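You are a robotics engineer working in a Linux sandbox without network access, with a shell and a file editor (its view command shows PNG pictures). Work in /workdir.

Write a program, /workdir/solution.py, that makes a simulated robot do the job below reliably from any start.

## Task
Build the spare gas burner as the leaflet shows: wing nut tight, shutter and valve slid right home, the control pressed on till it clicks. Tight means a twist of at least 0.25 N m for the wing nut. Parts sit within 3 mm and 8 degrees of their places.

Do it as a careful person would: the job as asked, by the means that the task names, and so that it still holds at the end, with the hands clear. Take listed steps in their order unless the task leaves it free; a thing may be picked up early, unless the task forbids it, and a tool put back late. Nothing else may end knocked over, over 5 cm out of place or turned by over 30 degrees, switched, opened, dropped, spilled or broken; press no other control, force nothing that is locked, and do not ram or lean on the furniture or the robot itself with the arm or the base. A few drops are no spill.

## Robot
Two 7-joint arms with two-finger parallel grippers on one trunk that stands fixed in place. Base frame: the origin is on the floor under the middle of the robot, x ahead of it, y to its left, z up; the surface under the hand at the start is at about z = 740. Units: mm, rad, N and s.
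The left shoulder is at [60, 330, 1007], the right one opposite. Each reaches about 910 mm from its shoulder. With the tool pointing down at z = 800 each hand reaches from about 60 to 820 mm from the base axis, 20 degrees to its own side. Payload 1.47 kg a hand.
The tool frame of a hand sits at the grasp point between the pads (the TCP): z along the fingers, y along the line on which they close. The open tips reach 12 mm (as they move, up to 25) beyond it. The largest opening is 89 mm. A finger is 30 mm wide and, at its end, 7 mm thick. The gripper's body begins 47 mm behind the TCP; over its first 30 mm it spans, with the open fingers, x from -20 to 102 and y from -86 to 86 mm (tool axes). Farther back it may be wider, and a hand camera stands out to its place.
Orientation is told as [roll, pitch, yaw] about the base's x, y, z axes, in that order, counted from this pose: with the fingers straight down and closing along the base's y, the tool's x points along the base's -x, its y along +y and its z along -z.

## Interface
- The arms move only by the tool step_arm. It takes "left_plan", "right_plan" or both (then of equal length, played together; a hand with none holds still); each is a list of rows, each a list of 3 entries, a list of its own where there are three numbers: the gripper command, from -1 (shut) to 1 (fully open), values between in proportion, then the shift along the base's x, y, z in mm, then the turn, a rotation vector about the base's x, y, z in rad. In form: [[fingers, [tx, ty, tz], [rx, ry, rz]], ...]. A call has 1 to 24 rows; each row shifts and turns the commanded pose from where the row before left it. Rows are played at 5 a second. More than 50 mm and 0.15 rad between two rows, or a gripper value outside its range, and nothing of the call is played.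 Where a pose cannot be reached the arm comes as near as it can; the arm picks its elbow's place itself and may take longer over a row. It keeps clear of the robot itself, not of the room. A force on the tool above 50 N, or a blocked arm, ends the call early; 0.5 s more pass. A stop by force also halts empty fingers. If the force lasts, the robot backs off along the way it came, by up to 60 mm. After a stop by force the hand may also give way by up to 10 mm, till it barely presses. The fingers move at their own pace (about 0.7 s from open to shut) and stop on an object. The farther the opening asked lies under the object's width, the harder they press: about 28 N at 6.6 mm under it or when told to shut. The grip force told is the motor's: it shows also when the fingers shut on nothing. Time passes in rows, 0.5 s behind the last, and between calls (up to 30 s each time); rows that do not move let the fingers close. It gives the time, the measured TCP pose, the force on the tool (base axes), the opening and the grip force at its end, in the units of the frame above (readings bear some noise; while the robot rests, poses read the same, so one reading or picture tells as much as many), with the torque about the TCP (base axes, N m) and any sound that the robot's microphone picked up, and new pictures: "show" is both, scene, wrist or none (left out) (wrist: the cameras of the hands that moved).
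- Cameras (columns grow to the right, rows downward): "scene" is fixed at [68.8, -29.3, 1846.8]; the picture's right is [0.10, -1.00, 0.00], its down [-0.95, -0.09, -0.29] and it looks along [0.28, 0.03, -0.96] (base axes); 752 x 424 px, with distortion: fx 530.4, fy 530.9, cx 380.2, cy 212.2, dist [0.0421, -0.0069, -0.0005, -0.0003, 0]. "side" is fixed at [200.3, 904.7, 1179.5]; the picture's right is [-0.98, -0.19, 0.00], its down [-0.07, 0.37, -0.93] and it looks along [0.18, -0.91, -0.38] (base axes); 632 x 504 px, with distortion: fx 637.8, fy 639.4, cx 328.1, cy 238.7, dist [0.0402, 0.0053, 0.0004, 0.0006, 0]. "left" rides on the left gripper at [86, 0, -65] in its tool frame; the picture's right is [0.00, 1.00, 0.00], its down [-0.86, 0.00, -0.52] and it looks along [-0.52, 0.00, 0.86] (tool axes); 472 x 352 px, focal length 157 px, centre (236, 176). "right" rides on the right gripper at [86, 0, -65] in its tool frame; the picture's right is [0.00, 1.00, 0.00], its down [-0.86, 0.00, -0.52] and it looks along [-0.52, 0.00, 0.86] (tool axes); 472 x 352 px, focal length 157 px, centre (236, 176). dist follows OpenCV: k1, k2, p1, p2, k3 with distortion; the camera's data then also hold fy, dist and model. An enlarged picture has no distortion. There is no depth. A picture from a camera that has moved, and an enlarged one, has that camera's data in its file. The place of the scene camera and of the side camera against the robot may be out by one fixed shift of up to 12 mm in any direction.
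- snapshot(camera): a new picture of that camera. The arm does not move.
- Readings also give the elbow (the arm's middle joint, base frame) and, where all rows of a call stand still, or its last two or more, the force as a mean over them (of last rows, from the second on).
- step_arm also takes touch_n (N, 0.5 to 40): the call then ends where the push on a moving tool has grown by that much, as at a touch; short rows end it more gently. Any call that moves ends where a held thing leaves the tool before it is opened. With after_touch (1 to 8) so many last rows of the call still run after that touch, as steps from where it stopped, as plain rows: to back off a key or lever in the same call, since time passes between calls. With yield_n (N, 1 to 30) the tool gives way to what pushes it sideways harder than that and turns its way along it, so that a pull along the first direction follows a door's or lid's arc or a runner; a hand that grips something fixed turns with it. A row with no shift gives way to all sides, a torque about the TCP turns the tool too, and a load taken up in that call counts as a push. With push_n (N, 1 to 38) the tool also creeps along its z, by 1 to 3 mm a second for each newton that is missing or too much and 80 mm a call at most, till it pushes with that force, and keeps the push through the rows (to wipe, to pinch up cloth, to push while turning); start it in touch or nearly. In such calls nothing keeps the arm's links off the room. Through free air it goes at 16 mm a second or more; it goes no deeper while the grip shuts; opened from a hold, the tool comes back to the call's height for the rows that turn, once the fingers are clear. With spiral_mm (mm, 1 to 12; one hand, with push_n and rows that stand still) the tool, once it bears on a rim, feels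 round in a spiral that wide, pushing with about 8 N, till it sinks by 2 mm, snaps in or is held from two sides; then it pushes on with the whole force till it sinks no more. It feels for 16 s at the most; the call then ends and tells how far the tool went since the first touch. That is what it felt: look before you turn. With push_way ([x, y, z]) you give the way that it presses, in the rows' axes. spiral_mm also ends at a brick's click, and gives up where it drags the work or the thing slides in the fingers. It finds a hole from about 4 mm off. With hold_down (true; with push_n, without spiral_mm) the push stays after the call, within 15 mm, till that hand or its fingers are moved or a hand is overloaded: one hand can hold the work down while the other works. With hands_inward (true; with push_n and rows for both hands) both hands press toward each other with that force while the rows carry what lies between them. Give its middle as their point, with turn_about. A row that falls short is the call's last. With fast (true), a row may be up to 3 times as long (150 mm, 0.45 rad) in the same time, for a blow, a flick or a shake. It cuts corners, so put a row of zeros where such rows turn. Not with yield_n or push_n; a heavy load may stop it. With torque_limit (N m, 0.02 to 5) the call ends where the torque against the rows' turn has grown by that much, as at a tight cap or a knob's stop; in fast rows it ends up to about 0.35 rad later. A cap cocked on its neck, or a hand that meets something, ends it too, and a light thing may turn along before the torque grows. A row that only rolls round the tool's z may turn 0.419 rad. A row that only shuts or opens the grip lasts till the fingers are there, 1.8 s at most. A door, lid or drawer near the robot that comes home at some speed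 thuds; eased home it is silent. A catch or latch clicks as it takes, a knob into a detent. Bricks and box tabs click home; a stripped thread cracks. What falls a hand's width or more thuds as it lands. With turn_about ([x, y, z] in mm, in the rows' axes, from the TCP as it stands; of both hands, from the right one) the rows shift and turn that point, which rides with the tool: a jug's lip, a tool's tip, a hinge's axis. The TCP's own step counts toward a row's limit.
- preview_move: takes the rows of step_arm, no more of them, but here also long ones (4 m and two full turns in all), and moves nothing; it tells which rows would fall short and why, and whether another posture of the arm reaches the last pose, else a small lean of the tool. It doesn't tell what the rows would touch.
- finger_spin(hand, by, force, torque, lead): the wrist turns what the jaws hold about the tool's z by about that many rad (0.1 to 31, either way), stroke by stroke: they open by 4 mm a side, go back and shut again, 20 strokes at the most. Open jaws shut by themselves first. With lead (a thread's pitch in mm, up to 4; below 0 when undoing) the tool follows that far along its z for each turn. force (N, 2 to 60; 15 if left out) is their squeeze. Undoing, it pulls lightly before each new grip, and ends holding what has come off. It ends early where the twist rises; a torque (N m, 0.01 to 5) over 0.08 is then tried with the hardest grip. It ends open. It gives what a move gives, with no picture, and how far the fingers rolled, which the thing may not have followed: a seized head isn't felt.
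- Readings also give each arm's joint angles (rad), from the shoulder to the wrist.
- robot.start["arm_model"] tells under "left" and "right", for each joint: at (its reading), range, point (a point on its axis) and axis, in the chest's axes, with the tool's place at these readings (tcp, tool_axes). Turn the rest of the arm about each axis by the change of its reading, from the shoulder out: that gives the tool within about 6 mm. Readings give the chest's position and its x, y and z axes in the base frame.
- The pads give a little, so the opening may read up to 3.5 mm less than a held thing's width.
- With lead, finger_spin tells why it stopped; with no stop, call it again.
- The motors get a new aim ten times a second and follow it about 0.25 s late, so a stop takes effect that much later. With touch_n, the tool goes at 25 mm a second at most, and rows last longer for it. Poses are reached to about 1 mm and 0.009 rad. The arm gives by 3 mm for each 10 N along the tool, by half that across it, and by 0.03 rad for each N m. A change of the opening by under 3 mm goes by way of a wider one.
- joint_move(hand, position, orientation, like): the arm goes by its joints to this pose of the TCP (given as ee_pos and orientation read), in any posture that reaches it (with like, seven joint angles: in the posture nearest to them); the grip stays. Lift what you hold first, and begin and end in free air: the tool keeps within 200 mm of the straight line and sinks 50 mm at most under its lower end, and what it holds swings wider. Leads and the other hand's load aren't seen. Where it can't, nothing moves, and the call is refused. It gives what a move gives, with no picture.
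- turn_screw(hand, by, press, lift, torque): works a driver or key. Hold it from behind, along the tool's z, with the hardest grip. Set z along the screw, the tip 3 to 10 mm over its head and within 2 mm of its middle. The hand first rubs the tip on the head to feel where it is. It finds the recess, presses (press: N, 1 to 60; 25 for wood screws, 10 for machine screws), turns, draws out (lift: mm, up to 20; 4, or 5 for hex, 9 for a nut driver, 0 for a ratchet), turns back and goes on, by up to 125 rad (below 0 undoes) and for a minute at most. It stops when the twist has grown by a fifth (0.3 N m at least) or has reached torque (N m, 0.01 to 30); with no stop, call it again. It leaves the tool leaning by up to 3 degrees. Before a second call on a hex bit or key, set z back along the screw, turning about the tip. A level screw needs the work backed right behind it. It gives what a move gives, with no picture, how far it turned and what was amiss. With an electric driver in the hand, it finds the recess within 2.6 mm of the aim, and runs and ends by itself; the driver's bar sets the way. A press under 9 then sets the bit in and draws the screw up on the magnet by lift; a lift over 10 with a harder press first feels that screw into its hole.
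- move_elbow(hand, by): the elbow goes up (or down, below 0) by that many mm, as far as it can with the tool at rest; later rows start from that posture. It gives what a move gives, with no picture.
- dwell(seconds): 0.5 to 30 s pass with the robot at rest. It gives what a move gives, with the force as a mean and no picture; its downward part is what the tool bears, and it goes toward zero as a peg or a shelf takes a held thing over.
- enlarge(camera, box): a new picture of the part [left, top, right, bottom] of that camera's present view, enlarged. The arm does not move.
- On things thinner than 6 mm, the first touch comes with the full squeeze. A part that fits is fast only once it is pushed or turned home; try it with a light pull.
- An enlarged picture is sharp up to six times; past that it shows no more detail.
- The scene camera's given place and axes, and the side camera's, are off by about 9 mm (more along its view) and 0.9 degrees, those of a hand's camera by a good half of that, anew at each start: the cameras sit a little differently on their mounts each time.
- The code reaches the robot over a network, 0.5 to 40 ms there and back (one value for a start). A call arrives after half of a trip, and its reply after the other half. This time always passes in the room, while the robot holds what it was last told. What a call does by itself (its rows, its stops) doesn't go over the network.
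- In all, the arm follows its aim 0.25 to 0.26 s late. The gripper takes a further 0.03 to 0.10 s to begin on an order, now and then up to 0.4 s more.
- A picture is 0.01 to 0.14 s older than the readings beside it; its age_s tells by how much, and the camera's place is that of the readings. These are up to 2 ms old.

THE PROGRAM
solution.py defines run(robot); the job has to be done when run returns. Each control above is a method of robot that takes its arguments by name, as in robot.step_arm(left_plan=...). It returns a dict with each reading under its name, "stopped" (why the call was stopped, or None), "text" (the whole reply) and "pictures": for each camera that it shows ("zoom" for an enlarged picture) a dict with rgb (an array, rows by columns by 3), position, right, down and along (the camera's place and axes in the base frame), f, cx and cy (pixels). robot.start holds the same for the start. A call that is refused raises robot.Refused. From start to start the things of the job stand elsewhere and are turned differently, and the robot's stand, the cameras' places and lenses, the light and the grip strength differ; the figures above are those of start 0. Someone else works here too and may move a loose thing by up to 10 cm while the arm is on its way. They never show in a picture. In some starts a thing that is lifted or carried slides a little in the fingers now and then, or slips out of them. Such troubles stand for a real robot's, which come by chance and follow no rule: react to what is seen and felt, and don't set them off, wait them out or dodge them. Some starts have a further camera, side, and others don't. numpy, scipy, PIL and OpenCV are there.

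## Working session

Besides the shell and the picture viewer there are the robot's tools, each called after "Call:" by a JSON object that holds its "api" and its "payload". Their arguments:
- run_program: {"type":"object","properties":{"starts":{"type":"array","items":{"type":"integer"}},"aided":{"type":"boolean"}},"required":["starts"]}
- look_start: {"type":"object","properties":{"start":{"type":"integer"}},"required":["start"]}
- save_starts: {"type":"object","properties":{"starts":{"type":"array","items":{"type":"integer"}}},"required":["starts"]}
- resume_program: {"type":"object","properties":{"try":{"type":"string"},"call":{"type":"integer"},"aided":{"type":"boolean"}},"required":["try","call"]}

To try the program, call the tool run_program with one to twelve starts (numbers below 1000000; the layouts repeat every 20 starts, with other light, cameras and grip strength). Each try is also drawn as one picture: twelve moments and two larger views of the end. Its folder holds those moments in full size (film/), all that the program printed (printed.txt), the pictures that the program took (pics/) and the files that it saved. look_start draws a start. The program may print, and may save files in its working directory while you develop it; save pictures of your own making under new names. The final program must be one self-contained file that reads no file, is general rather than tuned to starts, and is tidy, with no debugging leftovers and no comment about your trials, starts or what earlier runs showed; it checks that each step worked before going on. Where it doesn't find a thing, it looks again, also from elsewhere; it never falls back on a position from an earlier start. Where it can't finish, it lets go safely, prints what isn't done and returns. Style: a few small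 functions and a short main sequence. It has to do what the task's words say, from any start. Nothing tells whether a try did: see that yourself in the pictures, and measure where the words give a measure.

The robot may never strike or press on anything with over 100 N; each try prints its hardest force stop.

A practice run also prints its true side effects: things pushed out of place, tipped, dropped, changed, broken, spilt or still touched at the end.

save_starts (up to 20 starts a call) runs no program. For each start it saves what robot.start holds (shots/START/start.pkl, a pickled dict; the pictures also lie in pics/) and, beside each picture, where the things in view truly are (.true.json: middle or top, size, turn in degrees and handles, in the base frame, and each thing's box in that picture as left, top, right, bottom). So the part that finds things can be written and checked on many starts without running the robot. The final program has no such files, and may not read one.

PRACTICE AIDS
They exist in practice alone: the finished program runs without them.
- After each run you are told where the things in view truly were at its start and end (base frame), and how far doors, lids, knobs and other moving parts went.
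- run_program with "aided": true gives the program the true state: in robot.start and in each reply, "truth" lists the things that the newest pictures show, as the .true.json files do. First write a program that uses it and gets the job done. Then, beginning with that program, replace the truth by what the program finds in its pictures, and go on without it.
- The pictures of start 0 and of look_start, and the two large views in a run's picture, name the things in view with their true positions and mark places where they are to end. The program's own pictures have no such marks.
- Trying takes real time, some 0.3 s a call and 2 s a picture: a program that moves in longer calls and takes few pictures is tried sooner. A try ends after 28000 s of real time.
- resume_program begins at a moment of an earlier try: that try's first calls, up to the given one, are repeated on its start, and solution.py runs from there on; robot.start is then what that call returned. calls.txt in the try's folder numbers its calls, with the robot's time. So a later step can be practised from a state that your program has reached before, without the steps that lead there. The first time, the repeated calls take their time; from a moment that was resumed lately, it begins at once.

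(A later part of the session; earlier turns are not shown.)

```bash
cd /workdir && cat src/c_vision.py src/e_scene.py
```

```text
# ---------------------------------------------------------------- seeing

ON_BENCH = np.array([30, 30, 1e-3, 1e-5, 1e-5, 0.5])
LOOSE = np.array([30, 30, 10, 0.03, 0.03, 0.5])
PINNED = np.array([0.05, 0.05, 3, 0.03, 0.03, 0.5])
TUMBLED = np.array([30, 30, 10, 0.3, 0.3, 0.5])
MOUNT_PLAY = np.array([5, 5, 8, 0.01, 0.01, 0.01])
WORK_AREA = np.array([(190, 860), (-680, 680)])
PATCHES = 20
GLIMPSED, SEEN, SURE = 0.33, 0.4, 0.7
COLOURS = {
    "bench": lambda red, blue, light: (abs(red) < 0.12) & (abs(blue) < 0.13) & (light > -0.85),
    "paper": lambda red, blue, light: (blue > 0.03) & (light > -0.3),
    "dark": lambda red, blue, light: (light < -0.9) & (red < 0.3) | (light < 0) & (blue > 0.12) & (red < 0.1),
    "steel": lambda red, blue, light: (blue > 0.07) & (red < 0.1) & (light > -1.1),
    "brass": lambda red, blue, light: (blue < -0.13) & (red < 0.35) | (light > 0.15) & (blue < 0.1),
    "wood": lambda red, blue, light: (red > 0.12) & (red < 0.6) & (blue < -0.05),
    "red": lambda red, blue, light: (red > 0.3) & (blue > -0.15),
}


def sample(image, pixels):
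    return cv2.remap(image, pixels.astype(np.float32), None, cv2.INTER_LINEAR, borderMode=cv2.BORDER_REPLICATE)


def camera_pose(picture):
    pose = shift(*picture["position"])
    pose[:3, :3] = Rotation.from_matrix(np.c_[picture["right"], picture["down"], picture["along"]]).as_matrix()
    return pose


class View:
    """A picture of a hand camera, with the pose of the hand that took it."""

    def __init__(self, picture, arm):
        self.arm, self.tool = arm, arm.pose
        self.fingers = Shape([block(*box) for box in hand_boxes(arm.opening)[:-2]], 1000)
        self.image = cv2.GaussianBlur(np.asarray(picture["rgb"], np.float32), (0, 0), 0.9)
        self.grain = max(3.0 * np.median(length(self.image[::4, 2:] - self.image[::4, :-2])) / 2, 1.5)
        self.f, self.centre = picture["f"], np.array([picture["cx"], picture["cy"]]) - 0.5

    @property
    def camera(self):
        return self.tool @ self.arm.bracket @ self.arm.mount

    def project(self, points):
        local = carry(inverse(self.camera), points)
        return local[..., :2] / np.maximum(local[..., 2:], 1) * self.f + self.centre

    def shows(self, points, others=()):
        """Which points are in the picture and hidden neither by the fingers nor by the other things."""
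        pixels = self.project(points)
        shown = np.all((pixels > 3) & (pixels < np.array(self.image.shape[1::-1]) - 4), 1)
        for shape, pose in [(self.fingers, self.tool), *others]:
            back = inverse(pose)
            shown[shown] = shape.cast(carry(back, self.camera[:3, 3]), carry(back, points[shown]))[1] < 1.5
        return shown

    def match(self, shape, pose, others, spread):
        """Seeks the picture's edges across the shape's, some `spread` mm to each side.

        Gives the edge points, the way across each, how far off the seen edge is (mm) and how clear it is (0 to 1).
        """
        camera = self.camera
        chosen = shape.visible_edges(carry(inverse(pose), camera[:3, 3]))[0]
        chosen = chosen[self.shows(carry(pose, shape.points[chosen]), others)]
        points = carry(pose, shape.points[chosen])
        if not len(points):
            return points, points, np.zeros(0), np.zeros(0)
        pixels, local = self.project(points), carry(inverse(camera), points)
        along = unit(self.project(points + 0.1 * shape.tangents[chosen] @ pose[:3, :3].T) - pixels)
        across, scale = along[:, ::-1] * [1, -1], self.f / local[:, 2]
        width = np.maximum(spread * scale, 1.2)[:, None]
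        steps = np.arange(-int(2.5 * width.max()) - 3, int(2.5 * width.max()) + 4)
        lines = [sample(self.image, (pixels + k * along)[:, None] + steps[:, None] * across[:, None]) for k in (-2, 0, 2)]
        slope = length(sum(lines)[:, 2:] - sum(lines)[:, :-2]) / 6
        before, here, after, steps = slope[:, :-2], slope[:, 1:-1], slope[:, 2:], steps[2:-2]
        square = length(lines[2] - lines[0])[:, 2:-2] / 4 < 0.4 * here
        merit = ((here >= before) & (here > after) & (here > self.grain) & square) * here ** 0.4
        merit = merit * np.exp(-0.5 * (steps / width) ** 2)
        peak = np.arange(len(points)), merit.argmax(1)
        before, here, after = before[peak], here[peak], after[peak]
        miss = steps[peak[1]] + np.clip(0.5 * (before - after) / (before - 2 * here + after - 1e-6), -0.5, 0.5)
        ways = np.c_[across, -np.sum(across * local[:, :2], 1) / local[:, 2]] @ camera[:3, :3].T
        return points, ways, miss / scale, (merit[peak] > 0) * np.minimum(here / (4 * self.grain), 1)

    def confirms(self, shape, pose, others):
        """The shape's edge points that ought to show, and which of them do."""
        points, _, miss, clarity = self.match(shape, pose, others, 0.6)
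        return points, (clarity > 0) & (np.abs(miss) < 0.6)

    def from_above(self, low, high, height, cell, others=()):
        """The picture laid on the level plane at that height, and which of its cells nothing known covers."""
        x, y = np.meshgrid(np.arange(low[0], high[0], cell), np.arange(low[1], high[1], cell))
        points = np.dstack([x, y, np.full_like(x, height)])
        pixels = self.project(points)
        blur = 0.4 * cell * self.f / (self.camera[2, 3] - height)
        free = np.ones(self.image.shape[:2], np.float32)
        for shape, pose in [(self.fingers, self.tool), *others]:
            triangles = carry(pose, shape.triangles)
            ahead = np.all(carry(inverse(self.camera), triangles)[..., 2] > 1, 1)
            for triangle in self.project(triangles[ahead]):
                cv2.fillConvexPoly(free, np.clip(triangle, -30000, 30000).astype(np.int32), 0)
        free[[0, -1]] = free[:, [0, -1]] = 0
        return sample(cv2.GaussianBlur(self.image, (0, 0), blur), pixels), sample(free, pixels) > 0.99

    def tints(self, image):
        """Redness, blueness and lightness against the bench's colour."""
        y = np.clip(self.camera[1, 3], -250, 250)
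        colours, shown = self.from_above((330, y - 330), (690, y + 330), BENCH, 10)
        colours = colours[shown]
        bench = np.median(colours[colours[:, 0] >= np.median(colours[:, 0])], 0)
        red, green, blue = np.moveaxis(np.log((image + 6) / (bench + 6)), -1, 0)
        return red - green, blue - green, green

    def is_red(self, points):
        red, green, _ = sample(self.image, self.project([points]))[0].T + 6
        return red > 1.5 * green


def trust(miss, clarity, spread):
    return 4 * clarity / (1 + (miss / (0.6 * spread)) ** 2)


def levers(frame, points, ways):
    """How each edge point moves across its edge for a shift along, and a turn about, the frame's axes."""
    return np.c_[ways @ frame[:3, :3], np.cross(points - frame[:3, 3], ways) @ frame[:3, :3]]


def fit(shape, pose, views, others=(), slack=ON_BENCH, frame=None, spread=3.0, tolerance=0.6):
    """Draws the shape onto the pictures' edges; slack is how far it may shift and turn in the frame's axes.

    Gives the pose and the share of its edges that the pictures bear out.
    """
    frame = shift(*pose[:3, 3]) if frame is None else frame
    in_frame, total = inverse(frame) @ pose, np.zeros(6)
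    for spread in np.geomspace(spread, tolerance, 4 + int(0.8 * spread / tolerance)):
        points, ways, miss, clarity = map(np.concatenate, zip(*[v.match(shape, pose, others, spread) for v in views]))
        if len(points) < 20:
            return pose, 0.0
        rows, step = levers(frame, points, ways), np.zeros(6)
        for _ in range(3):
            weighted = rows.T * trust(miss - rows @ step, clarity, spread)
            step = np.linalg.solve(weighted @ rows + np.diag(slack ** -2.0), weighted @ miss - total / slack ** 2)
        total += step
        pose = frame @ nudged(np.eye(4), total) @ in_frame
    return pose, np.mean((clarity > 0) & (np.abs(miss - rows @ step) < tolerance))


def best(fits):
    return max(fits, key=lambda found: found[1])


def best_fit(shape, pose, views, others, guesses=(STILL,), frame=None, check=None, **options):
    """The best of the fits that begin at the pose nudged by each guess, in the frame's axes.

    A check may put it right, where a part's edges look much the same in several poses.
    """
    frame = shift(*pose[:3, 3]) if frame is None else frame
    starts = [frame @ nudged(np.eye(4), np.array(guess, float)) for guess in guesses]
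    found, score = best(fit(shape, start @ inverse(frame) @ pose, views, others, frame=start, **options) for start in starts)
    better = check(found, views, others) if check and score > SEEN else found
    return (found, score) if better is found else fit(shape, better, views, others, **options)


def seen_through(shape, pose, views, others):
    """Whether the pictures show the edges that the shape would hide, so that it cannot be there."""
    votes = 0
    for view, other in itertools.product(views, others):
        points, seen = view.confirms(*other, others)
        votes += np.sum(seen[~view.shows(points, [(shape, pose)])] - 0.16)
    return votes > 8


def calibrate(arm, views, shape, pose):
    """Finds how the camera sits on the hand, from pictures of one thing on the bench. Gives that thing's fit."""
    def misses(steps):
        arm.mount = nudged(np.eye(4), steps[:6])
        points = carry(nudged(pose, np.r_[steps[6:8], 0, 0, 0, steps[8]]), shape.points[::20])
        return np.concatenate([(view.project(points) - pixels).ravel() for view, pixels in seen])

    steps = np.zeros(9)
    for spread in (7, 3, 1.5):
        start = nudged(pose, np.r_[steps[6:8], 0, 0, 0, steps[8]])
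        fits = [fit(shape, start, [view], slack=LOOSE, spread=spread) for view in views]
        seen = [(view, view.project(carry(found, shape.points[::20])))
                for view, (found, score) in zip(views, fits) if score > 0.6 * max(s for _, s in fits)]
        steps = least_squares(lambda s: np.r_[misses(s), s[:6] / MOUNT_PLAY], steps, x_scale="jac", loss="soft_l1").x
        arm.mount = nudged(np.eye(4), steps[:6])
    return fit(shape, start, views)


def edge_maps(image, grain):
    """For eight directions, how well an edge of that direction shows at or next to each cell."""
    dx, dy = (cv2.Sobel(image, cv2.CV_32F, *order, scale=1 / 8) for order in ((1, 0), (0, 1)))
    double = np.sum((dx + 1j * dy) ** 2, 2)
    clarity = np.clip((np.sqrt(np.abs(double)) - 0.7 * grain) / 9, 0, 1)
    maps = [clarity * np.maximum(-np.cos(np.angle(double) - k * PI / 4), 0) ** 2 for k in range(8)]
    return np.array([0.7 * cv2.dilate(m, np.ones((3, 3))) + 0.3 * m for m in maps], np.float32)


def template(shape, pose, eye, height):
    """Where the shape's edges, its inside and the bench round it fall on a level plane, seen from the eye."""
    def flat(points):
        rays = carry(pose, points) - eye
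        return eye[:2] + rays[:, :2] * (height - eye[2]) / rays[:, 2:]

    local_eye = carry(inverse(pose), eye)
    chosen, outline = shape.visible_edges(local_eye)
    points, tangents = shape.points[chosen], shape.tangents[chosen]
    along = flat(points + 0.1 * tangents) - flat(points)
    direction = np.round(np.arctan2(along[:, 1], along[:, 0]) * 8 / PI).astype(int) % 8
    aside = unit(np.cross(tangents, points - local_eye))[outline]
    near, far = (np.r_[points[outline] + k * aside, points[outline] - k * aside] for k in shape.radius * np.array([0.05, 0.14]))
    return (flat(points), direction, flat(near[shape.cast(local_eye, near)[0] >= 0]),
            flat(far[shape.cast(local_eye, far)[0] < 0]))


def search(shape, colours, attitudes, area, view, others):
    """Tries the shape in each attitude all over the area. Gives (merit, pose) of each patch's best try."""
    cell, eye = np.clip(shape.radius / 20, 1.2, 8), view.camera[:3, 3]
    height, half = min(carry(attitudes[0], shape.middle)[2], BENCH + 55), int(np.ceil(max(30, 0.3 * min(shape.radius, 150)) / cell))
    ahead, margin = unit(view.camera[:2, 2]), 2 * shape.radius + 2 * half * cell
    patches = np.array(list(itertools.product(*[np.arange(a + half * cell, b + half * cell, 2 * half * cell) for a, b in area])))
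    patches = patches[np.abs((patches - eye[:2]) @ ahead - 140) < 200]
    if not len(patches):
        return []
    origin = patches.min(0) - margin
    image, shown = view.from_above(origin, patches.max(0) + margin, height, cell, others)
    tints = view.tints(image)
    own = (np.any([COLOURS[colour](*tints) for colour in colours], 0) & shown).astype(np.float32)
    layers = np.concatenate([edge_maps(image, view.grain), [own, COLOURS["bench"](*tints)]]) * shown
    window = np.lib.stride_tricks.sliding_window_view(layers, (2 * half + 1,) * 2, (1, 2))

    def mean_at(layer, points):
        x, y = np.clip(np.round((points - origin) / cell).astype(int) - half, 0, np.array(window.shape[2:0:-1]) - 1).T
        return window[layer, y, x].sum(0) / max(len(x), 1)

    def attempt(patch, attitude):
        pose = shift(*patch - carry(attitude, shape.middle)[:2]) @ attitude
        edge, direction, inside, around = template(shape, pose, eye, height)
        merit = 0.6 * mean_at(direction, edge) + 0.2 * mean_at(8, inside) + 0.2 * mean_at(9, around)
        row, column = np.unravel_index(merit.argmax(), merit.shape)
        return merit.max(), shift((column - half) * cell, (row - half) * cell) @ pose

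    size = int(shape.radius / cell)
    edges, colour = (cv2.blur(layer, (int(1.8 * size),) * 2) for layer in (layers[:8].max(0), own))
    promise = edges * (0.15 + colour) * (cv2.blur(layers[9] + np.float32(0.5) * ~shown, (4 * size,) * 2)) ** 2
    columns, rows = ((patches - origin) / cell).astype(int).T
    promise = cv2.dilate(promise, np.ones((2 * half + 1,) * 2))[rows, columns]
    return [max((attempt(patches[k], attitude) for attitude in attitudes), key=lambda t: t[0])
            for k in np.argsort(-promise)[:PATCHES] if promise[k] > 0.002]


# ---------------------------------------------------------------- where things are

SUPPORTS = [f"pot support {k}" for k in (1, 2, 3, 4)]
SEARCH_ORDER = ["stand", "leaflet", "wind shield", "holder", "casting", "drip pan", "flame ring", "cap", "shutter rest",
                "valve", "control", "wing nut", "shutter", *SUPPORTS]
LOOK_ALIKES = {
    "valve": [STILL, (0, 0, 0, 0, 0, PI)],
    "holder": [(0, y, 0, 0, 0, 0) for y in (0, -44, 44)],
    "leaflet": [distance * way for way in np.eye(6)[:2] for distance in range(-120, 121, 15)],
}


def best_views(views, shape, pose, count=2):
    """The pictures that show the place best; more of them for a large thing."""
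    middle = carry(pose, shape.middle)
    return sorted(views, key=lambda view: length(carry(view.camera, (0, 0, 350)) - middle))[:count + int(shape.radius / 80)]


def ways_to_lie(name, attitudes, stride):
    """The attitudes, each at every turn about the vertical that looks different."""
    poses = []
    for attitude in attitudes:
        alike = sum(abs((attitude @ spin @ inverse(attitude))[2, 2] - 1) < 1e-6 for spin in kind(name).spins)
        poses += [turn(z=yaw) @ attitude for yaw in np.arange(0, 2 * PI / alike - 0.1, stride)]
    return poses


def red_on_top(pose, views, others):
    """The control's pose, end over end if need be: only its top is red."""
    shape, votes = kind("control").shape, 0
    faces = shape.triangles.mean(1)
    for view in views:
        facing = np.sum(shape.normals * unit(carry(inverse(pose), view.camera[:3, 3]) - faces), 1) > 0.4
        agreed = view.is_red(carry(pose, faces)) == (faces[:, 2] > 12.4)
        votes += np.sum(agreed[facing & view.shows(carry(pose, faces), others)] - 0.5)
    return pose if votes >= 0 else pose @ shift(*2 * shape.middle) @ DOWN


def notch_in_place(pose, views, others):
    """The shield's pose, turned round or over so that its notch lies where the pictures show a gap in its red wall."""
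    wall, gaps = lathe([(74, z) for z in range(3, 58, 3)], 180).reshape(-1, 3), 0
    for view in views:
        square = np.abs(np.sum(unit(wall[:, :2]) * unit(carry(inverse(pose), view.camera[:3, 3]) - wall)[:, :2], 1))
        shown = (square > 0.15) & view.shows(carry(pose, wall), others)
        gaps += (shown * square * (0.5 - view.is_red(carry(pose, wall)))).reshape(-1, 180)
    low, middle, high = (uniform_filter1d(band.mean(0), 14, mode="wrap") for band in np.split(gaps, [5, 14]))
    notch = middle.argmax() if middle.max() > middle[0] + 0.03 else 0
    note("notch", notch, low[notch], middle[notch], high[notch])
    if notch:
        pose = pose @ turn(z=notch * PI / 90)
    return pose @ shift(z=60.2) @ turn(x=PI) if high[notch] > low[notch] + 0.1 else pose


def boss_in_place(pose, views, others):
    """The cap's pose, turned over if more of its edges show that way: its rim is the same from both sides."""
    return max(pose, pose @ shift(z=3) @ DOWN, key=lambda way_up: sum(
        np.sum(view.confirms(kind("cap").shape, way_up, others)[1] - 0.1) for view in views))


CHECKS = {"control": red_on_top, "wind shield": notch_in_place, "cap": boss_in_place}


class Scene:
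    """Where each thing was last seen, what rides on what, and where else a handled part might be."""

    def __init__(self):
        self.poses, self.hints = {}, {}
        self.riders = {"shutter": ("shutter rest", SHUTTER_ON_REST),
                       **{name: ("holder", slot @ turn(y=-0.03)) for name, slot in zip(SUPPORTS, HOLDER_SLOTS)}}

    def load(self, name):
        """The thing and all that rides on it, with their poses in its frame."""
        return {name: UPRIGHT, **{rider: pose for rider, (base, pose) in self.riders.items() if base == name}}

    def remember(self, name, pose):
        self.poses.update({member: pose @ place for member, place in self.load(name).items()})

    def attach(self, name, base):
        self.riders[name] = base, inverse(self.poses[base]) @ self.poses[name]

    def forget(self, name):
        self.riders.pop(name, None)
        for member in self.load(name):
            self.poses.pop(member, None)

    def frame(self, base):
        return self.poses[base] if base else UPRIGHT

    def middle(self, name):
        return carry(self.poses[name], kind(name).shape.middle)

    def corners(self, name):
        return carry(self.poses[name], kind(name).shape.corners)

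    def likely_spot(self, name, before):
        """Where to seek a part after a setback: a little back along its way from where it was before."""
        now = self.middle(name) if name in self.poses else before
        return now + unit(before - now) * min(length(before - now) / 2, 70)

    def obstacles(self, but):
        return np.concatenate([np.zeros((0, 3))] + [carry(pose, kind(name).shape.points[::2])
                                                    for name, pose in self.poses.items() if name != but])

    def near(self, point, radius, but):
        """The shapes and poses of the things that are near enough to hide something at that point."""
        return [(kind(name).shape, pose) for name, pose in self.poses.items()
                if name != but and length(self.corners(name) - point).min() < radius + 60]

    def fitted(self, name, views, guesses=(STILL,), **options):
        """The thing's pose as the pictures show it, and the share of its edges that they bear out."""
        shape, before = kind(name).shape, self.poses[name]
        others = self.near(self.middle(name), shape.radius, name)
        pose, score = best_fit(shape, before, views, others, guesses, **options)
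        note("fit", name, pose, score, views, before)
        return spun_like(pose, before) if is_round(name) else pose, score

    def refit(self, name, views, guesses=(STILL,), **options):
        """Corrects the thing's pose if the pictures bear it out. Gives how well they do."""
        pose, score = self.fitted(name, views, guesses, check=CHECKS.get(name), **options)
        if score > SEEN:
            self.remember(name, pose)
        return score

    def candidates(self, name, solids, views, area, perched):
        """The likeliest poses of a thing on the bench, or on what stands there, with their merits."""
        ways = kind(name).perches if perched else kind(name).attitudes[:None if name in self.hints else 1]
        attitudes = ways_to_lie(name, ways, PI / 18)
        if name == "leaflet":
            attitudes = [turn(z=yaw) @ attitudes[0] for yaw in np.arange(-0.2, 0.21, 0.04)]
            area = self.poses["stand"][:2, 3:] + [(180, 440), (-350, 350)]
        coarse = Shape(solids, kind(name).shape.radius / 14)
        known = [(kind(other).shape, pose) for other, pose in self.poses.items() if not perched]
        tries = [found for view in views for found in search(coarse, kind(name).colours, attitudes, area, view, known)]
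        return sorted(tries, key=lambda found: -found[0])[:16]

    def locate(self, name, views, area=WORK_AREA, least=GLIMPSED, perched=False):
        """Seeks a thing in the pictures, apart from those that are known. Gives how well the best find fits."""
        solids = [carry(pose, solid) for member, pose in self.load(name).items() for solid in kind(member).solids]
        shape, close, handled = Shape(solids, kind(name).shape.radius / 25), area is not WORK_AREA, name in self.hints

        def fitted(guess):
            middle, seen = carry(guess, shape.middle), best_views(views, shape, guess, 4 if close else 2)
            others = self.near(middle, shape.radius, name)
            pose, score = best_fit(shape, guess, seen, others, check=CHECKS.get(name), spread=max(5, shape.radius / 25),
                                   tolerance=1.2, slack=TUMBLED if close and handled else ON_BENCH, frame=shift(*middle))
            return pose, 0.0 if handled and score > GLIMPSED and seen_through(shape, pose, seen, others) else score

        tries = self.candidates(name, solids, views, area, perched) + [(SURE, pose) for pose in self.hints.get(name, [])]
        if not tries:
            return 0.0
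        merit, pose, score = max(((merit, *fitted(pose)) for merit, pose in tries), key=lambda f: f[0] + (1 + 3 * close) * f[2])
        for _ in range(2):
            pose, score = best(fitted(pose @ nudged(UPRIGHT, guess)) for guess in LOOK_ALIKES.get(name, [STILL]))
        note("locate", name, float(merit), float(score), carry(pose, shape.middle), pose[2, :3], [v.no for v in views][0], perched)
        if score + max(merit - SURE, 0) > least:
            self.remember(name, pose)
        return score

    def take_stock(self, views, area=WORK_AREA, wanted=None):
        """Checks that the things in the area are where they were last seen, and seeks those that are not."""
        for name in [name for name in self.poses if name not in self.riders and name != wanted]:
            if np.all(np.abs(self.middle(name)[:2] - area.mean(1)) < np.ptp(area, axis=1) / 2):
                if self.refit(name, best_views(views, kind(name).shape, self.poses[name]), tolerance=1.2) < GLIMPSED:
                    self.forget(name)
        if wanted in self.poses:
            self.hints.setdefault(wanted, []).append(self.poses[wanted])
            self.forget(wanted)
        for name in SEARCH_ORDER:
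            if name not in self.poses and name not in self.riders and (name == "stand" or "stand" in self.poses):
                if self.locate(name, views, area) < SURE and name == wanted and name in self.hints:
                    self.locate(name, views, area, SURE, perched=True)

    def offset(self, place):
        """How far the part is from where it belongs, in the axes of its base, and the angle that it is off."""
        point, pose = kind(place.name).shape.middle * (1, 1, 0.5), inverse(self.frame(place.base)) @ self.poses[place.name]
        turned = [pose @ spin for spin in kind(place.name).spins]
        if len(turned) > 1:
            turned = [spun_like(one, place.seat) for one in turned]
        return carry(pose, point) - carry(place.seat, point), min(length(step_between(place.seat, one)[3:]) for one in turned)

    def seated(self, place):
        away, angle = self.offset(place)
        note("seated", place.name, away, float(np.degrees(angle)))
        return length(away) < 3 and angle < np.radians(7)

    def started(self, place):
        """Whether the part is already on the last stretch of its way in."""
        (away, angle), way = self.offset(place), np.array(place.route[-1])
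        return angle < 0.2 and length(away - way * np.clip(away @ way / (way @ way), -0.2, 0.9)) < 4
```

```bash
cd /workdir && cat src/d_arm.py src/f_plan.py
```

```text
# ---------------------------------------------------------------- the arms

FULL_STRETCH = 640.0
UPPER_ARM, FOREARM, WRIST_ASIDE, WRIST_BACK = 298.0, 351.0, 76.0, 247.0


class Setback(Exception):
    """A step went wrong; another attempt may mend it."""


class Defeat(Exception):
    """The job cannot go on."""


class Arm:
    """One arm with its gripper and camera."""

    def __init__(self, robot, readings, name):
        self.robot, self.readings, self.name = robot, readings, name
        self.side = 1 if name == "left" else -1
        self.shoulder = np.add(robot.start["chest position"], (60, 330 * self.side, 0))
        self.home = shift(350, 560 * self.side, 1020) @ turn(z=1.9 * self.side) @ DOWN
        self.lens = robot.snapshot(camera=name)["pictures"][name]
        self.bracket = inverse(self.pose) @ camera_pose(self.lens)
        self.mount, self.held, self.asked = np.eye(4), np.eye(4), OPEN

    @property
    def pose(self):
        pose = shift(*self.readings[self.name + "_ee_pos"])
        pose[:3, :3] = Rotation.from_euler("xyz", self.readings[self.name + "_orientation"]).as_matrix()
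        return pose @ DOWN

    @property
    def load(self):
        """The pose of what the fingers hold."""
        return self.pose @ self.held

    @property
    def opening(self):
        return self.readings[self.name + "_width"]

    @property
    def holding(self):
        return self.asked == 0 and self.opening > 2

    @property
    def wound(self):
        """Whether the shoulder has drifted toward a posture from which the arm cannot stretch."""
        return abs(self.readings[self.name + "_joint angles"][2]) > 0.8

    @property
    def force(self):
        return np.array(self.readings[self.name + "_wrist_force"])

    @property
    def torque(self):
        return self.readings[self.name + "_torque"][2]

    def play(self, steps, opening=None, **options):
        """Plays the steps (shift and turn) as rows. Gives why they were stopped, or None."""
        self.asked, before = self.asked if opening is None else min(opening, OPEN), self.opening
        grip = float(np.clip(2 * self.asked / OPEN - 1, -1, 1))
        rows = [[grip, [float(v) for v in step[:3]], [float(v) for v in step[3:]]] for step in steps]
        for first in range(0, len(rows), 24):
            self.readings.update(self.robot.step_arm(**{self.name + "_plan": rows[first:first + 24]}, **options))
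            if self.readings["stopped"]:
                break
        if "left the tool" in (self.readings["stopped"] or ""):
            raise Setback("it slipped out of the fingers")
        if opening is None and self.asked == 0 and abs(self.opening - before) > 3:
            raise Setback("it slid in the fingers")
        return self.readings["stopped"]

    def bearing(self, pose):
        """The direction of the wrist from the shoulder."""
        x, y = (carry(pose, (0, 0, -WRIST_BACK)) - self.shoulder)[:2]
        return np.arctan2(y, x)

    def posture(self, pose):
        """The places of elbow and wrist joint at that pose, with the elbow up."""
        elbow, behind = self.shoulder, carry(pose, (0, 0, -WRIST_BACK))
        for _ in range(2):
            wrist = behind + WRIST_ASIDE * unit(pose[:3, :2] @ ((elbow - behind) @ pose[:3, :2]))
            span, way = length(wrist - self.shoulder), unit(wrist - self.shoulder)
            along = np.clip((UPPER_ARM ** 2 - FOREARM ** 2 + span ** 2) / (2 * span), -UPPER_ARM, UPPER_ARM)
            elbow = self.shoulder + along * way + np.sqrt(UPPER_ARM ** 2 - along ** 2) * unit((0, 0, 1) - way[2] * way)
        return elbow, wrist

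    def stretch(self, pose):
        return length(self.posture(pose)[1] - self.shoulder)

    def twist(self, pose):
        """The last joint's angle, 0 to 2 pi: its stops lie where the camera faces the elbow."""
        x, y = (self.posture(pose)[0] - pose[:3, 3]) @ pose[:3, :2]
        return self.side * np.arctan2(y, x) % (2 * PI)

    def strain(self, pose):
        """How awkward the pose is: above 1 at the ends of the arm's reach, turn and bend, or across the trunk."""
        elbow, wrist = self.posture(pose)
        stretch, twist = length(wrist - self.shoulder), abs(self.twist(pose) - 3.05)
        bend = np.linalg.det([unit(wrist - elbow), pose[:3, 2], turn(z=self.bearing(pose))[:3, 1]])
        return (max(stretch - 540, 0) ** 2 / 1e4 + max(stretch - FULL_STRETCH, 125 - stretch, 0)
                + (twist / 2.7) ** 4 + 30 * max(twist - 2.6, 0) + 60 * max(0.15 - bend, 0)
                + (1 + pose[2, 2]) * (3 + max(280 - stretch, 0) / 7) + max(-self.side * self.bearing(pose), 0) ** 8)

    def within_reach(self, pose):
        """The pose, drawn toward the shoulder as far as need be."""
        for _ in range(80):
            if self.stretch(pose) > FULL_STRETCH:
                pose = shift(*4 * unit((self.shoulder - pose[:3, 3])[:2])) @ pose
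        return pose

    def yaw(self, pose):
        """The hand's turn about the vertical, counted so that it jumps only at the last joint's stops."""
        rough = self.bearing(pose) + self.side * self.twist(pose)
        rest = turn(z=-rough) @ pose @ DOWN
        return rough + np.arctan2(rest[1, 0] - rest[0, 1], rest[0, 0] + rest[1, 1])

    def path(self, start, goal):
        """Poses along a straight line; the hand turns the way round that keeps off the last joint's stops."""
        yaws = [self.yaw(start), self.yaw(goal)]
        leans = [step_between(DOWN, turn(z=-yaw) @ p)[3:] for yaw, p in zip(yaws, (start, goal))]
        travel = goal[:3, 3] - start[:3, 3]
        count = int(max(length(travel) / 30, (abs(yaws[1] - yaws[0]) + length(leans[1] - leans[0])) / 0.14)) + 1
        return [shift(*start[:3, 3] + s * travel) @ turn(z=yaws[0] + s * (yaws[1] - yaws[0]))
                @ turn(*leans[0] + s * (leans[1] - leans[0])) @ DOWN for s in np.linspace(0, 1, count + 1)]

    def move(self, *goals, **options):
        """Moves through the goals in free air."""
        steps = [step_between(a, b) for leg in itertools.pairwise([self.pose, *goals]) for a, b in itertools.pairwise(self.path(*leg))]
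        if self.play(steps + [STILL], **options):
            raise Setback(f"the {self.name} hand met something")

    def swing(self, goal):
        """Goes to the pose by the joints, into the posture with the elbow up, if there is a way."""
        angles = Rotation.from_matrix((goal @ DOWN)[:3, :3]).as_euler("xyz")
        like = [float(-self.side * self.bearing(goal)), 0.2, 0.0, 2.0, 0.0, 1.0, float(self.twist(goal) - PI)]
        with contextlib.suppress(self.robot.Refused):
            self.readings.update(self.robot.joint_move(hand=self.name, position=goal[:3, 3].tolist(),
                                                       orientation=angles.tolist(), like=like))

    def settle(self, goal, held=np.eye(4)):
        """Brings the tool, or what it holds, as near to the goal as the arm's smallest steps allow."""
        for _ in range(6):
            error = step_between(self.pose @ held, goal)
            if length(error[3:]) > 0.012:
                step = step_between(self.pose, goal @ inverse(held))
            else:
                step = np.r_[np.round(error[:3]) * (np.abs(error[:3]) > 0.58), 0, 0, 0]
            if not step.any():
                note("      err", _, error)
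                return
            if length(step[:3]) > 40 or length(step[3:]) > 0.5:
                raise Setback(f"the {self.name} arm did not get where it was sent")
            self.slide(step, 10)
        note("      unsettled", error)

    def slide(self, way, touch):
        """Moves straight by that way, or till something resists with `touch` N. Tells whether something did."""
        step = np.r_[way, 0, 0, 0][:6]
        count = int(max(length(step[:3]) / 3, length(step[3:]) / 0.1)) + 1
        return self.play([step / count] * count, touch_n=touch)

    def lean(self, way, force):
        """Creeps along the way till the tool presses with that force."""
        for _ in range(6):
            if -self.force @ way < force:
                self.play([np.r_[way, 0, 0, 0], STILL, STILL])

    def spin(self, angle, stride=0.3, **options):
        """Turns about the vertical. Tells whether something stopped that."""
        count = int(abs(angle) / stride) + 1
        return self.play([(0, 0, 0, 0, 0, angle / count)] * count, **options)

    def enlarged(self, box):
        return self.robot.enlarge(camera=self.name, box=[int(v) for v in box])["pictures"]["zoom"]

    def look(self, points):
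        """An enlarged picture of these points and a little round them."""
        size = np.array(self.lens["rgb"].shape[1::-1])
        local = carry(inverse(self.pose @ self.bracket @ self.mount), points)
        pixels = np.clip(local[:, :2] / np.maximum(local[:, 2:], 1) * self.lens["f"] + size / 2, 0, size)
        extent = size * np.clip(np.max((1.15 * np.ptp(pixels, axis=0) + 16) / size), 1 / 6, 1)
        corner = np.clip((pixels.min(0) + pixels.max(0) - extent) / 2, 0, size - extent)
        return View(self.enlarged([*corner, *corner + extent]), self)

    def panorama(self):
        """The camera's whole view, put together from four enlarged pictures."""
        whole = self.robot.snapshot(camera=self.name)["pictures"][self.name]
        rows, columns = whole["rgb"].shape[:2]
        image = cv2.resize(whole["rgb"], None, fx=2, fy=2)
        for left, top in itertools.product((0, columns // 2), (0, rows // 2)):
            tile = self.enlarged((left, top, left + columns // 2, top + rows // 2))
            scale = 2 * whole["f"] / tile["f"]
            place = [[scale, 0, 2 * whole["cx"] - 0.5 - scale * (tile["cx"] - 0.5)],
                     [0, scale, 2 * whole["cy"] - 0.5 - scale * (tile["cy"] - 0.5)]]
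            warped = cv2.warpAffine(tile["rgb"], np.array(place), (2 * columns, 2 * rows), borderMode=cv2.BORDER_REPLICATE)
            quarter = np.s_[2 * top:2 * top + rows, 2 * left:2 * left + columns]
            image[quarter] = np.minimum(warped[quarter] * (image[quarter].mean() / warped[quarter].mean()), 255)
        return View(dict(tile, rgb=image, f=2 * whole["f"], cx=2 * whole["cx"], cy=2 * whole["cy"]), self)


# ---------------------------------------------------------------- planning

# A place: the part, what it goes on, its pose there, the offsets by which it comes in, the push that it may
# need (N), and how far short of the pose it may come to rest when pushed.
Place = namedtuple("Place", "name base seat route push short")
Plan = namedtuple("Plan", "arm grasp origin goal")
STEPS = [
    Place("drip pan", "stand", shift(z=40), [(0, 0, 79)], 4, 2),
    Place("casting", "stand", shift(z=43), [(0, 0, 62)], 8, 2),
    Place("flame ring", "stand", shift(z=76), [(0, 0, 8)], 5, 1.6),
    Place("cap", "stand", shift(z=93), [(0, 0, 26)], 5, 2),
    Place("wing nut", "stand", shift(z=106.8), [(0, 0, 12)], 4, 8.6),
    Place("wind shield", "stand", shift(z=40), [(0, 0, 43)], 5, 2.5),
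    Place("shutter", "stand", shift(123.5, 0, 69) @ ALONG_X, [(25, 0, 0.7)], 6, 2.5),
    Place("valve", "stand", shift(150.8, 0, 40), [(22, 0, 10), (22, 0, 0)], 9, 2.5),
    Place("control", "stand", shift(151.8, 0, 87.3), [(0, 0, 14)], 6, 7),
] + [Place(name, "stand", socket @ shift(z=42), [(0, 0, 31)], 6, 3) for name, socket in zip(SUPPORTS, SOCKETS)]
SET_DOWN, INTO_SLOT = ([(0, 0, 6)], 4, 40), ([(0, 0, 35)], 5, 4)
EASY, DETOUR, HOPELESS = 5.0, 4.0, 60.0


def gap(tool, opening, points):
    """The least distance between the hand and the points."""
    boxes = np.array(hand_boxes(opening))
    local = carry(inverse(tool), points)
    local = local[(length(local[:, :2]) < 125) & (local[:, 2] < 40), None]
    return np.maximum(boxes[:, ::2] - local, local - boxes[:, 1::2]).max(2).min(initial=50)


def effort(scene, place, arm, grasp, obstacles):
    """How hard it is to hold the part so at that place; and the place, with the part spun the easiest way."""
    options = [(HOPELESS, place)]
    for spin in kind(place.name).spins if grasp.cost < 2 or not place.base else []:
        tool = scene.frame(place.base) @ place.seat @ spin @ grasp.tool
        if tool[2, 2] < -0.5 and carry(tool, hand_corners(grasp.width))[:, 2].min() > BENCH - 2:
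            strain = max(arm.strain(tool), arm.strain(shift(z=place.route[0][2] + 12) @ tool))
            if strain < min(cost for cost, _ in options):
                room = gap(tool, grasp.opening, obstacles)
                options.append((strain + (max(12 - room, 0) / 10) ** 3 + 3 * max(-room, 0) + grasp.cost / 2,
                                place._replace(seat=place.seat @ spin)))
    return min(options, key=lambda option: option[0])


def resting_places(scene, name, obstacles):
    """Free places where the part could be set down, to be taken anew or by the other hand."""
    shape = kind(name).shape
    spots = np.array(list(itertools.product(range(290, 700, 15), range(-480, 481, 15))))
    room = np.minimum(cdist(spots, obstacles[:, :2]).min(1) - shape.radius, 70)
    places = []
    for wish in (scene.middle(name)[:2], (420, 0), (480, 250), (480, -250)):
        best = np.argmax(room - length(spots - wish) / 5)
        if room[best] > 8:
            places += [Place(name, None, shift(*spots[best] - carry(way, shape.middle)[:2]) @ way, *SET_DOWN)
                       for way in ways_to_lie(name, kind(name).attitudes, PI / 4)]
    if name in SUPPORTS and "holder" in scene.poses:
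        for slot, spin in itertools.product(HOLDER_SLOTS, ROUND[::6]):
            head = carry(scene.poses["holder"] @ slot @ spin, shape.points[shape.points[:, 2] > 60])
            if cdist(head, obstacles).min() > 10:
                places.append(Place(name, "holder", slot @ spin, *INTO_SLOT))
    return places


def make_plan(scene, arms, step, failed=()):
    """The hand, grasp and goal of the part's next move: to its seat, or to where it can be taken better."""
    holds, obstacles = list(itertools.product(arms, kind(step.name).grasps)), scene.obstacles(step.name)
    origin = Place(step.name, None, scene.poses[step.name], *INTO_SLOT if step.name in SUPPORTS else SET_DOWN)
    doubts = [0.7 * sum(plan.arm is arm and plan.grasp is grasp for plan in failed) for arm, grasp in holds]

    def weigh(places):
        options = [[effort(scene, place, *hold, obstacles) for hold in holds] for place in places]
        costs = np.array([[cost for cost, _ in row] for row in options]) + doubts
        moves = (costs[:, None] + costs).min(2) + DETOUR
        to_go = np.r_[moves[:-1, -1], 0]
        for _ in range(3):
            to_go = np.minimum(to_go, (moves + to_go).min(1))
        goal = 1 + np.argmin(moves[0, 1:] + to_go[1:])
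        hold = np.argmin(costs[0] + costs[goal])
        note("plan", step.name, holds[hold][0].name, hold % len(kind(step.name).grasps), costs[0, hold], costs[goal, hold], to_go[goal], places[goal].base)
        return moves[0, goal] - DETOUR, to_go[goal], Plan(*holds[hold], options[0][hold][1], options[goal][hold][1])

    cost, rest, plan = weigh([origin, step])
    if cost > EASY and not scene.started(step):
        cost, rest, plan = weigh([origin, *resting_places(scene, step.name, obstacles), step])
    if cost + rest >= HOPELESS:
        raise Setback("no hand can take it as it lies")
    return plan
```

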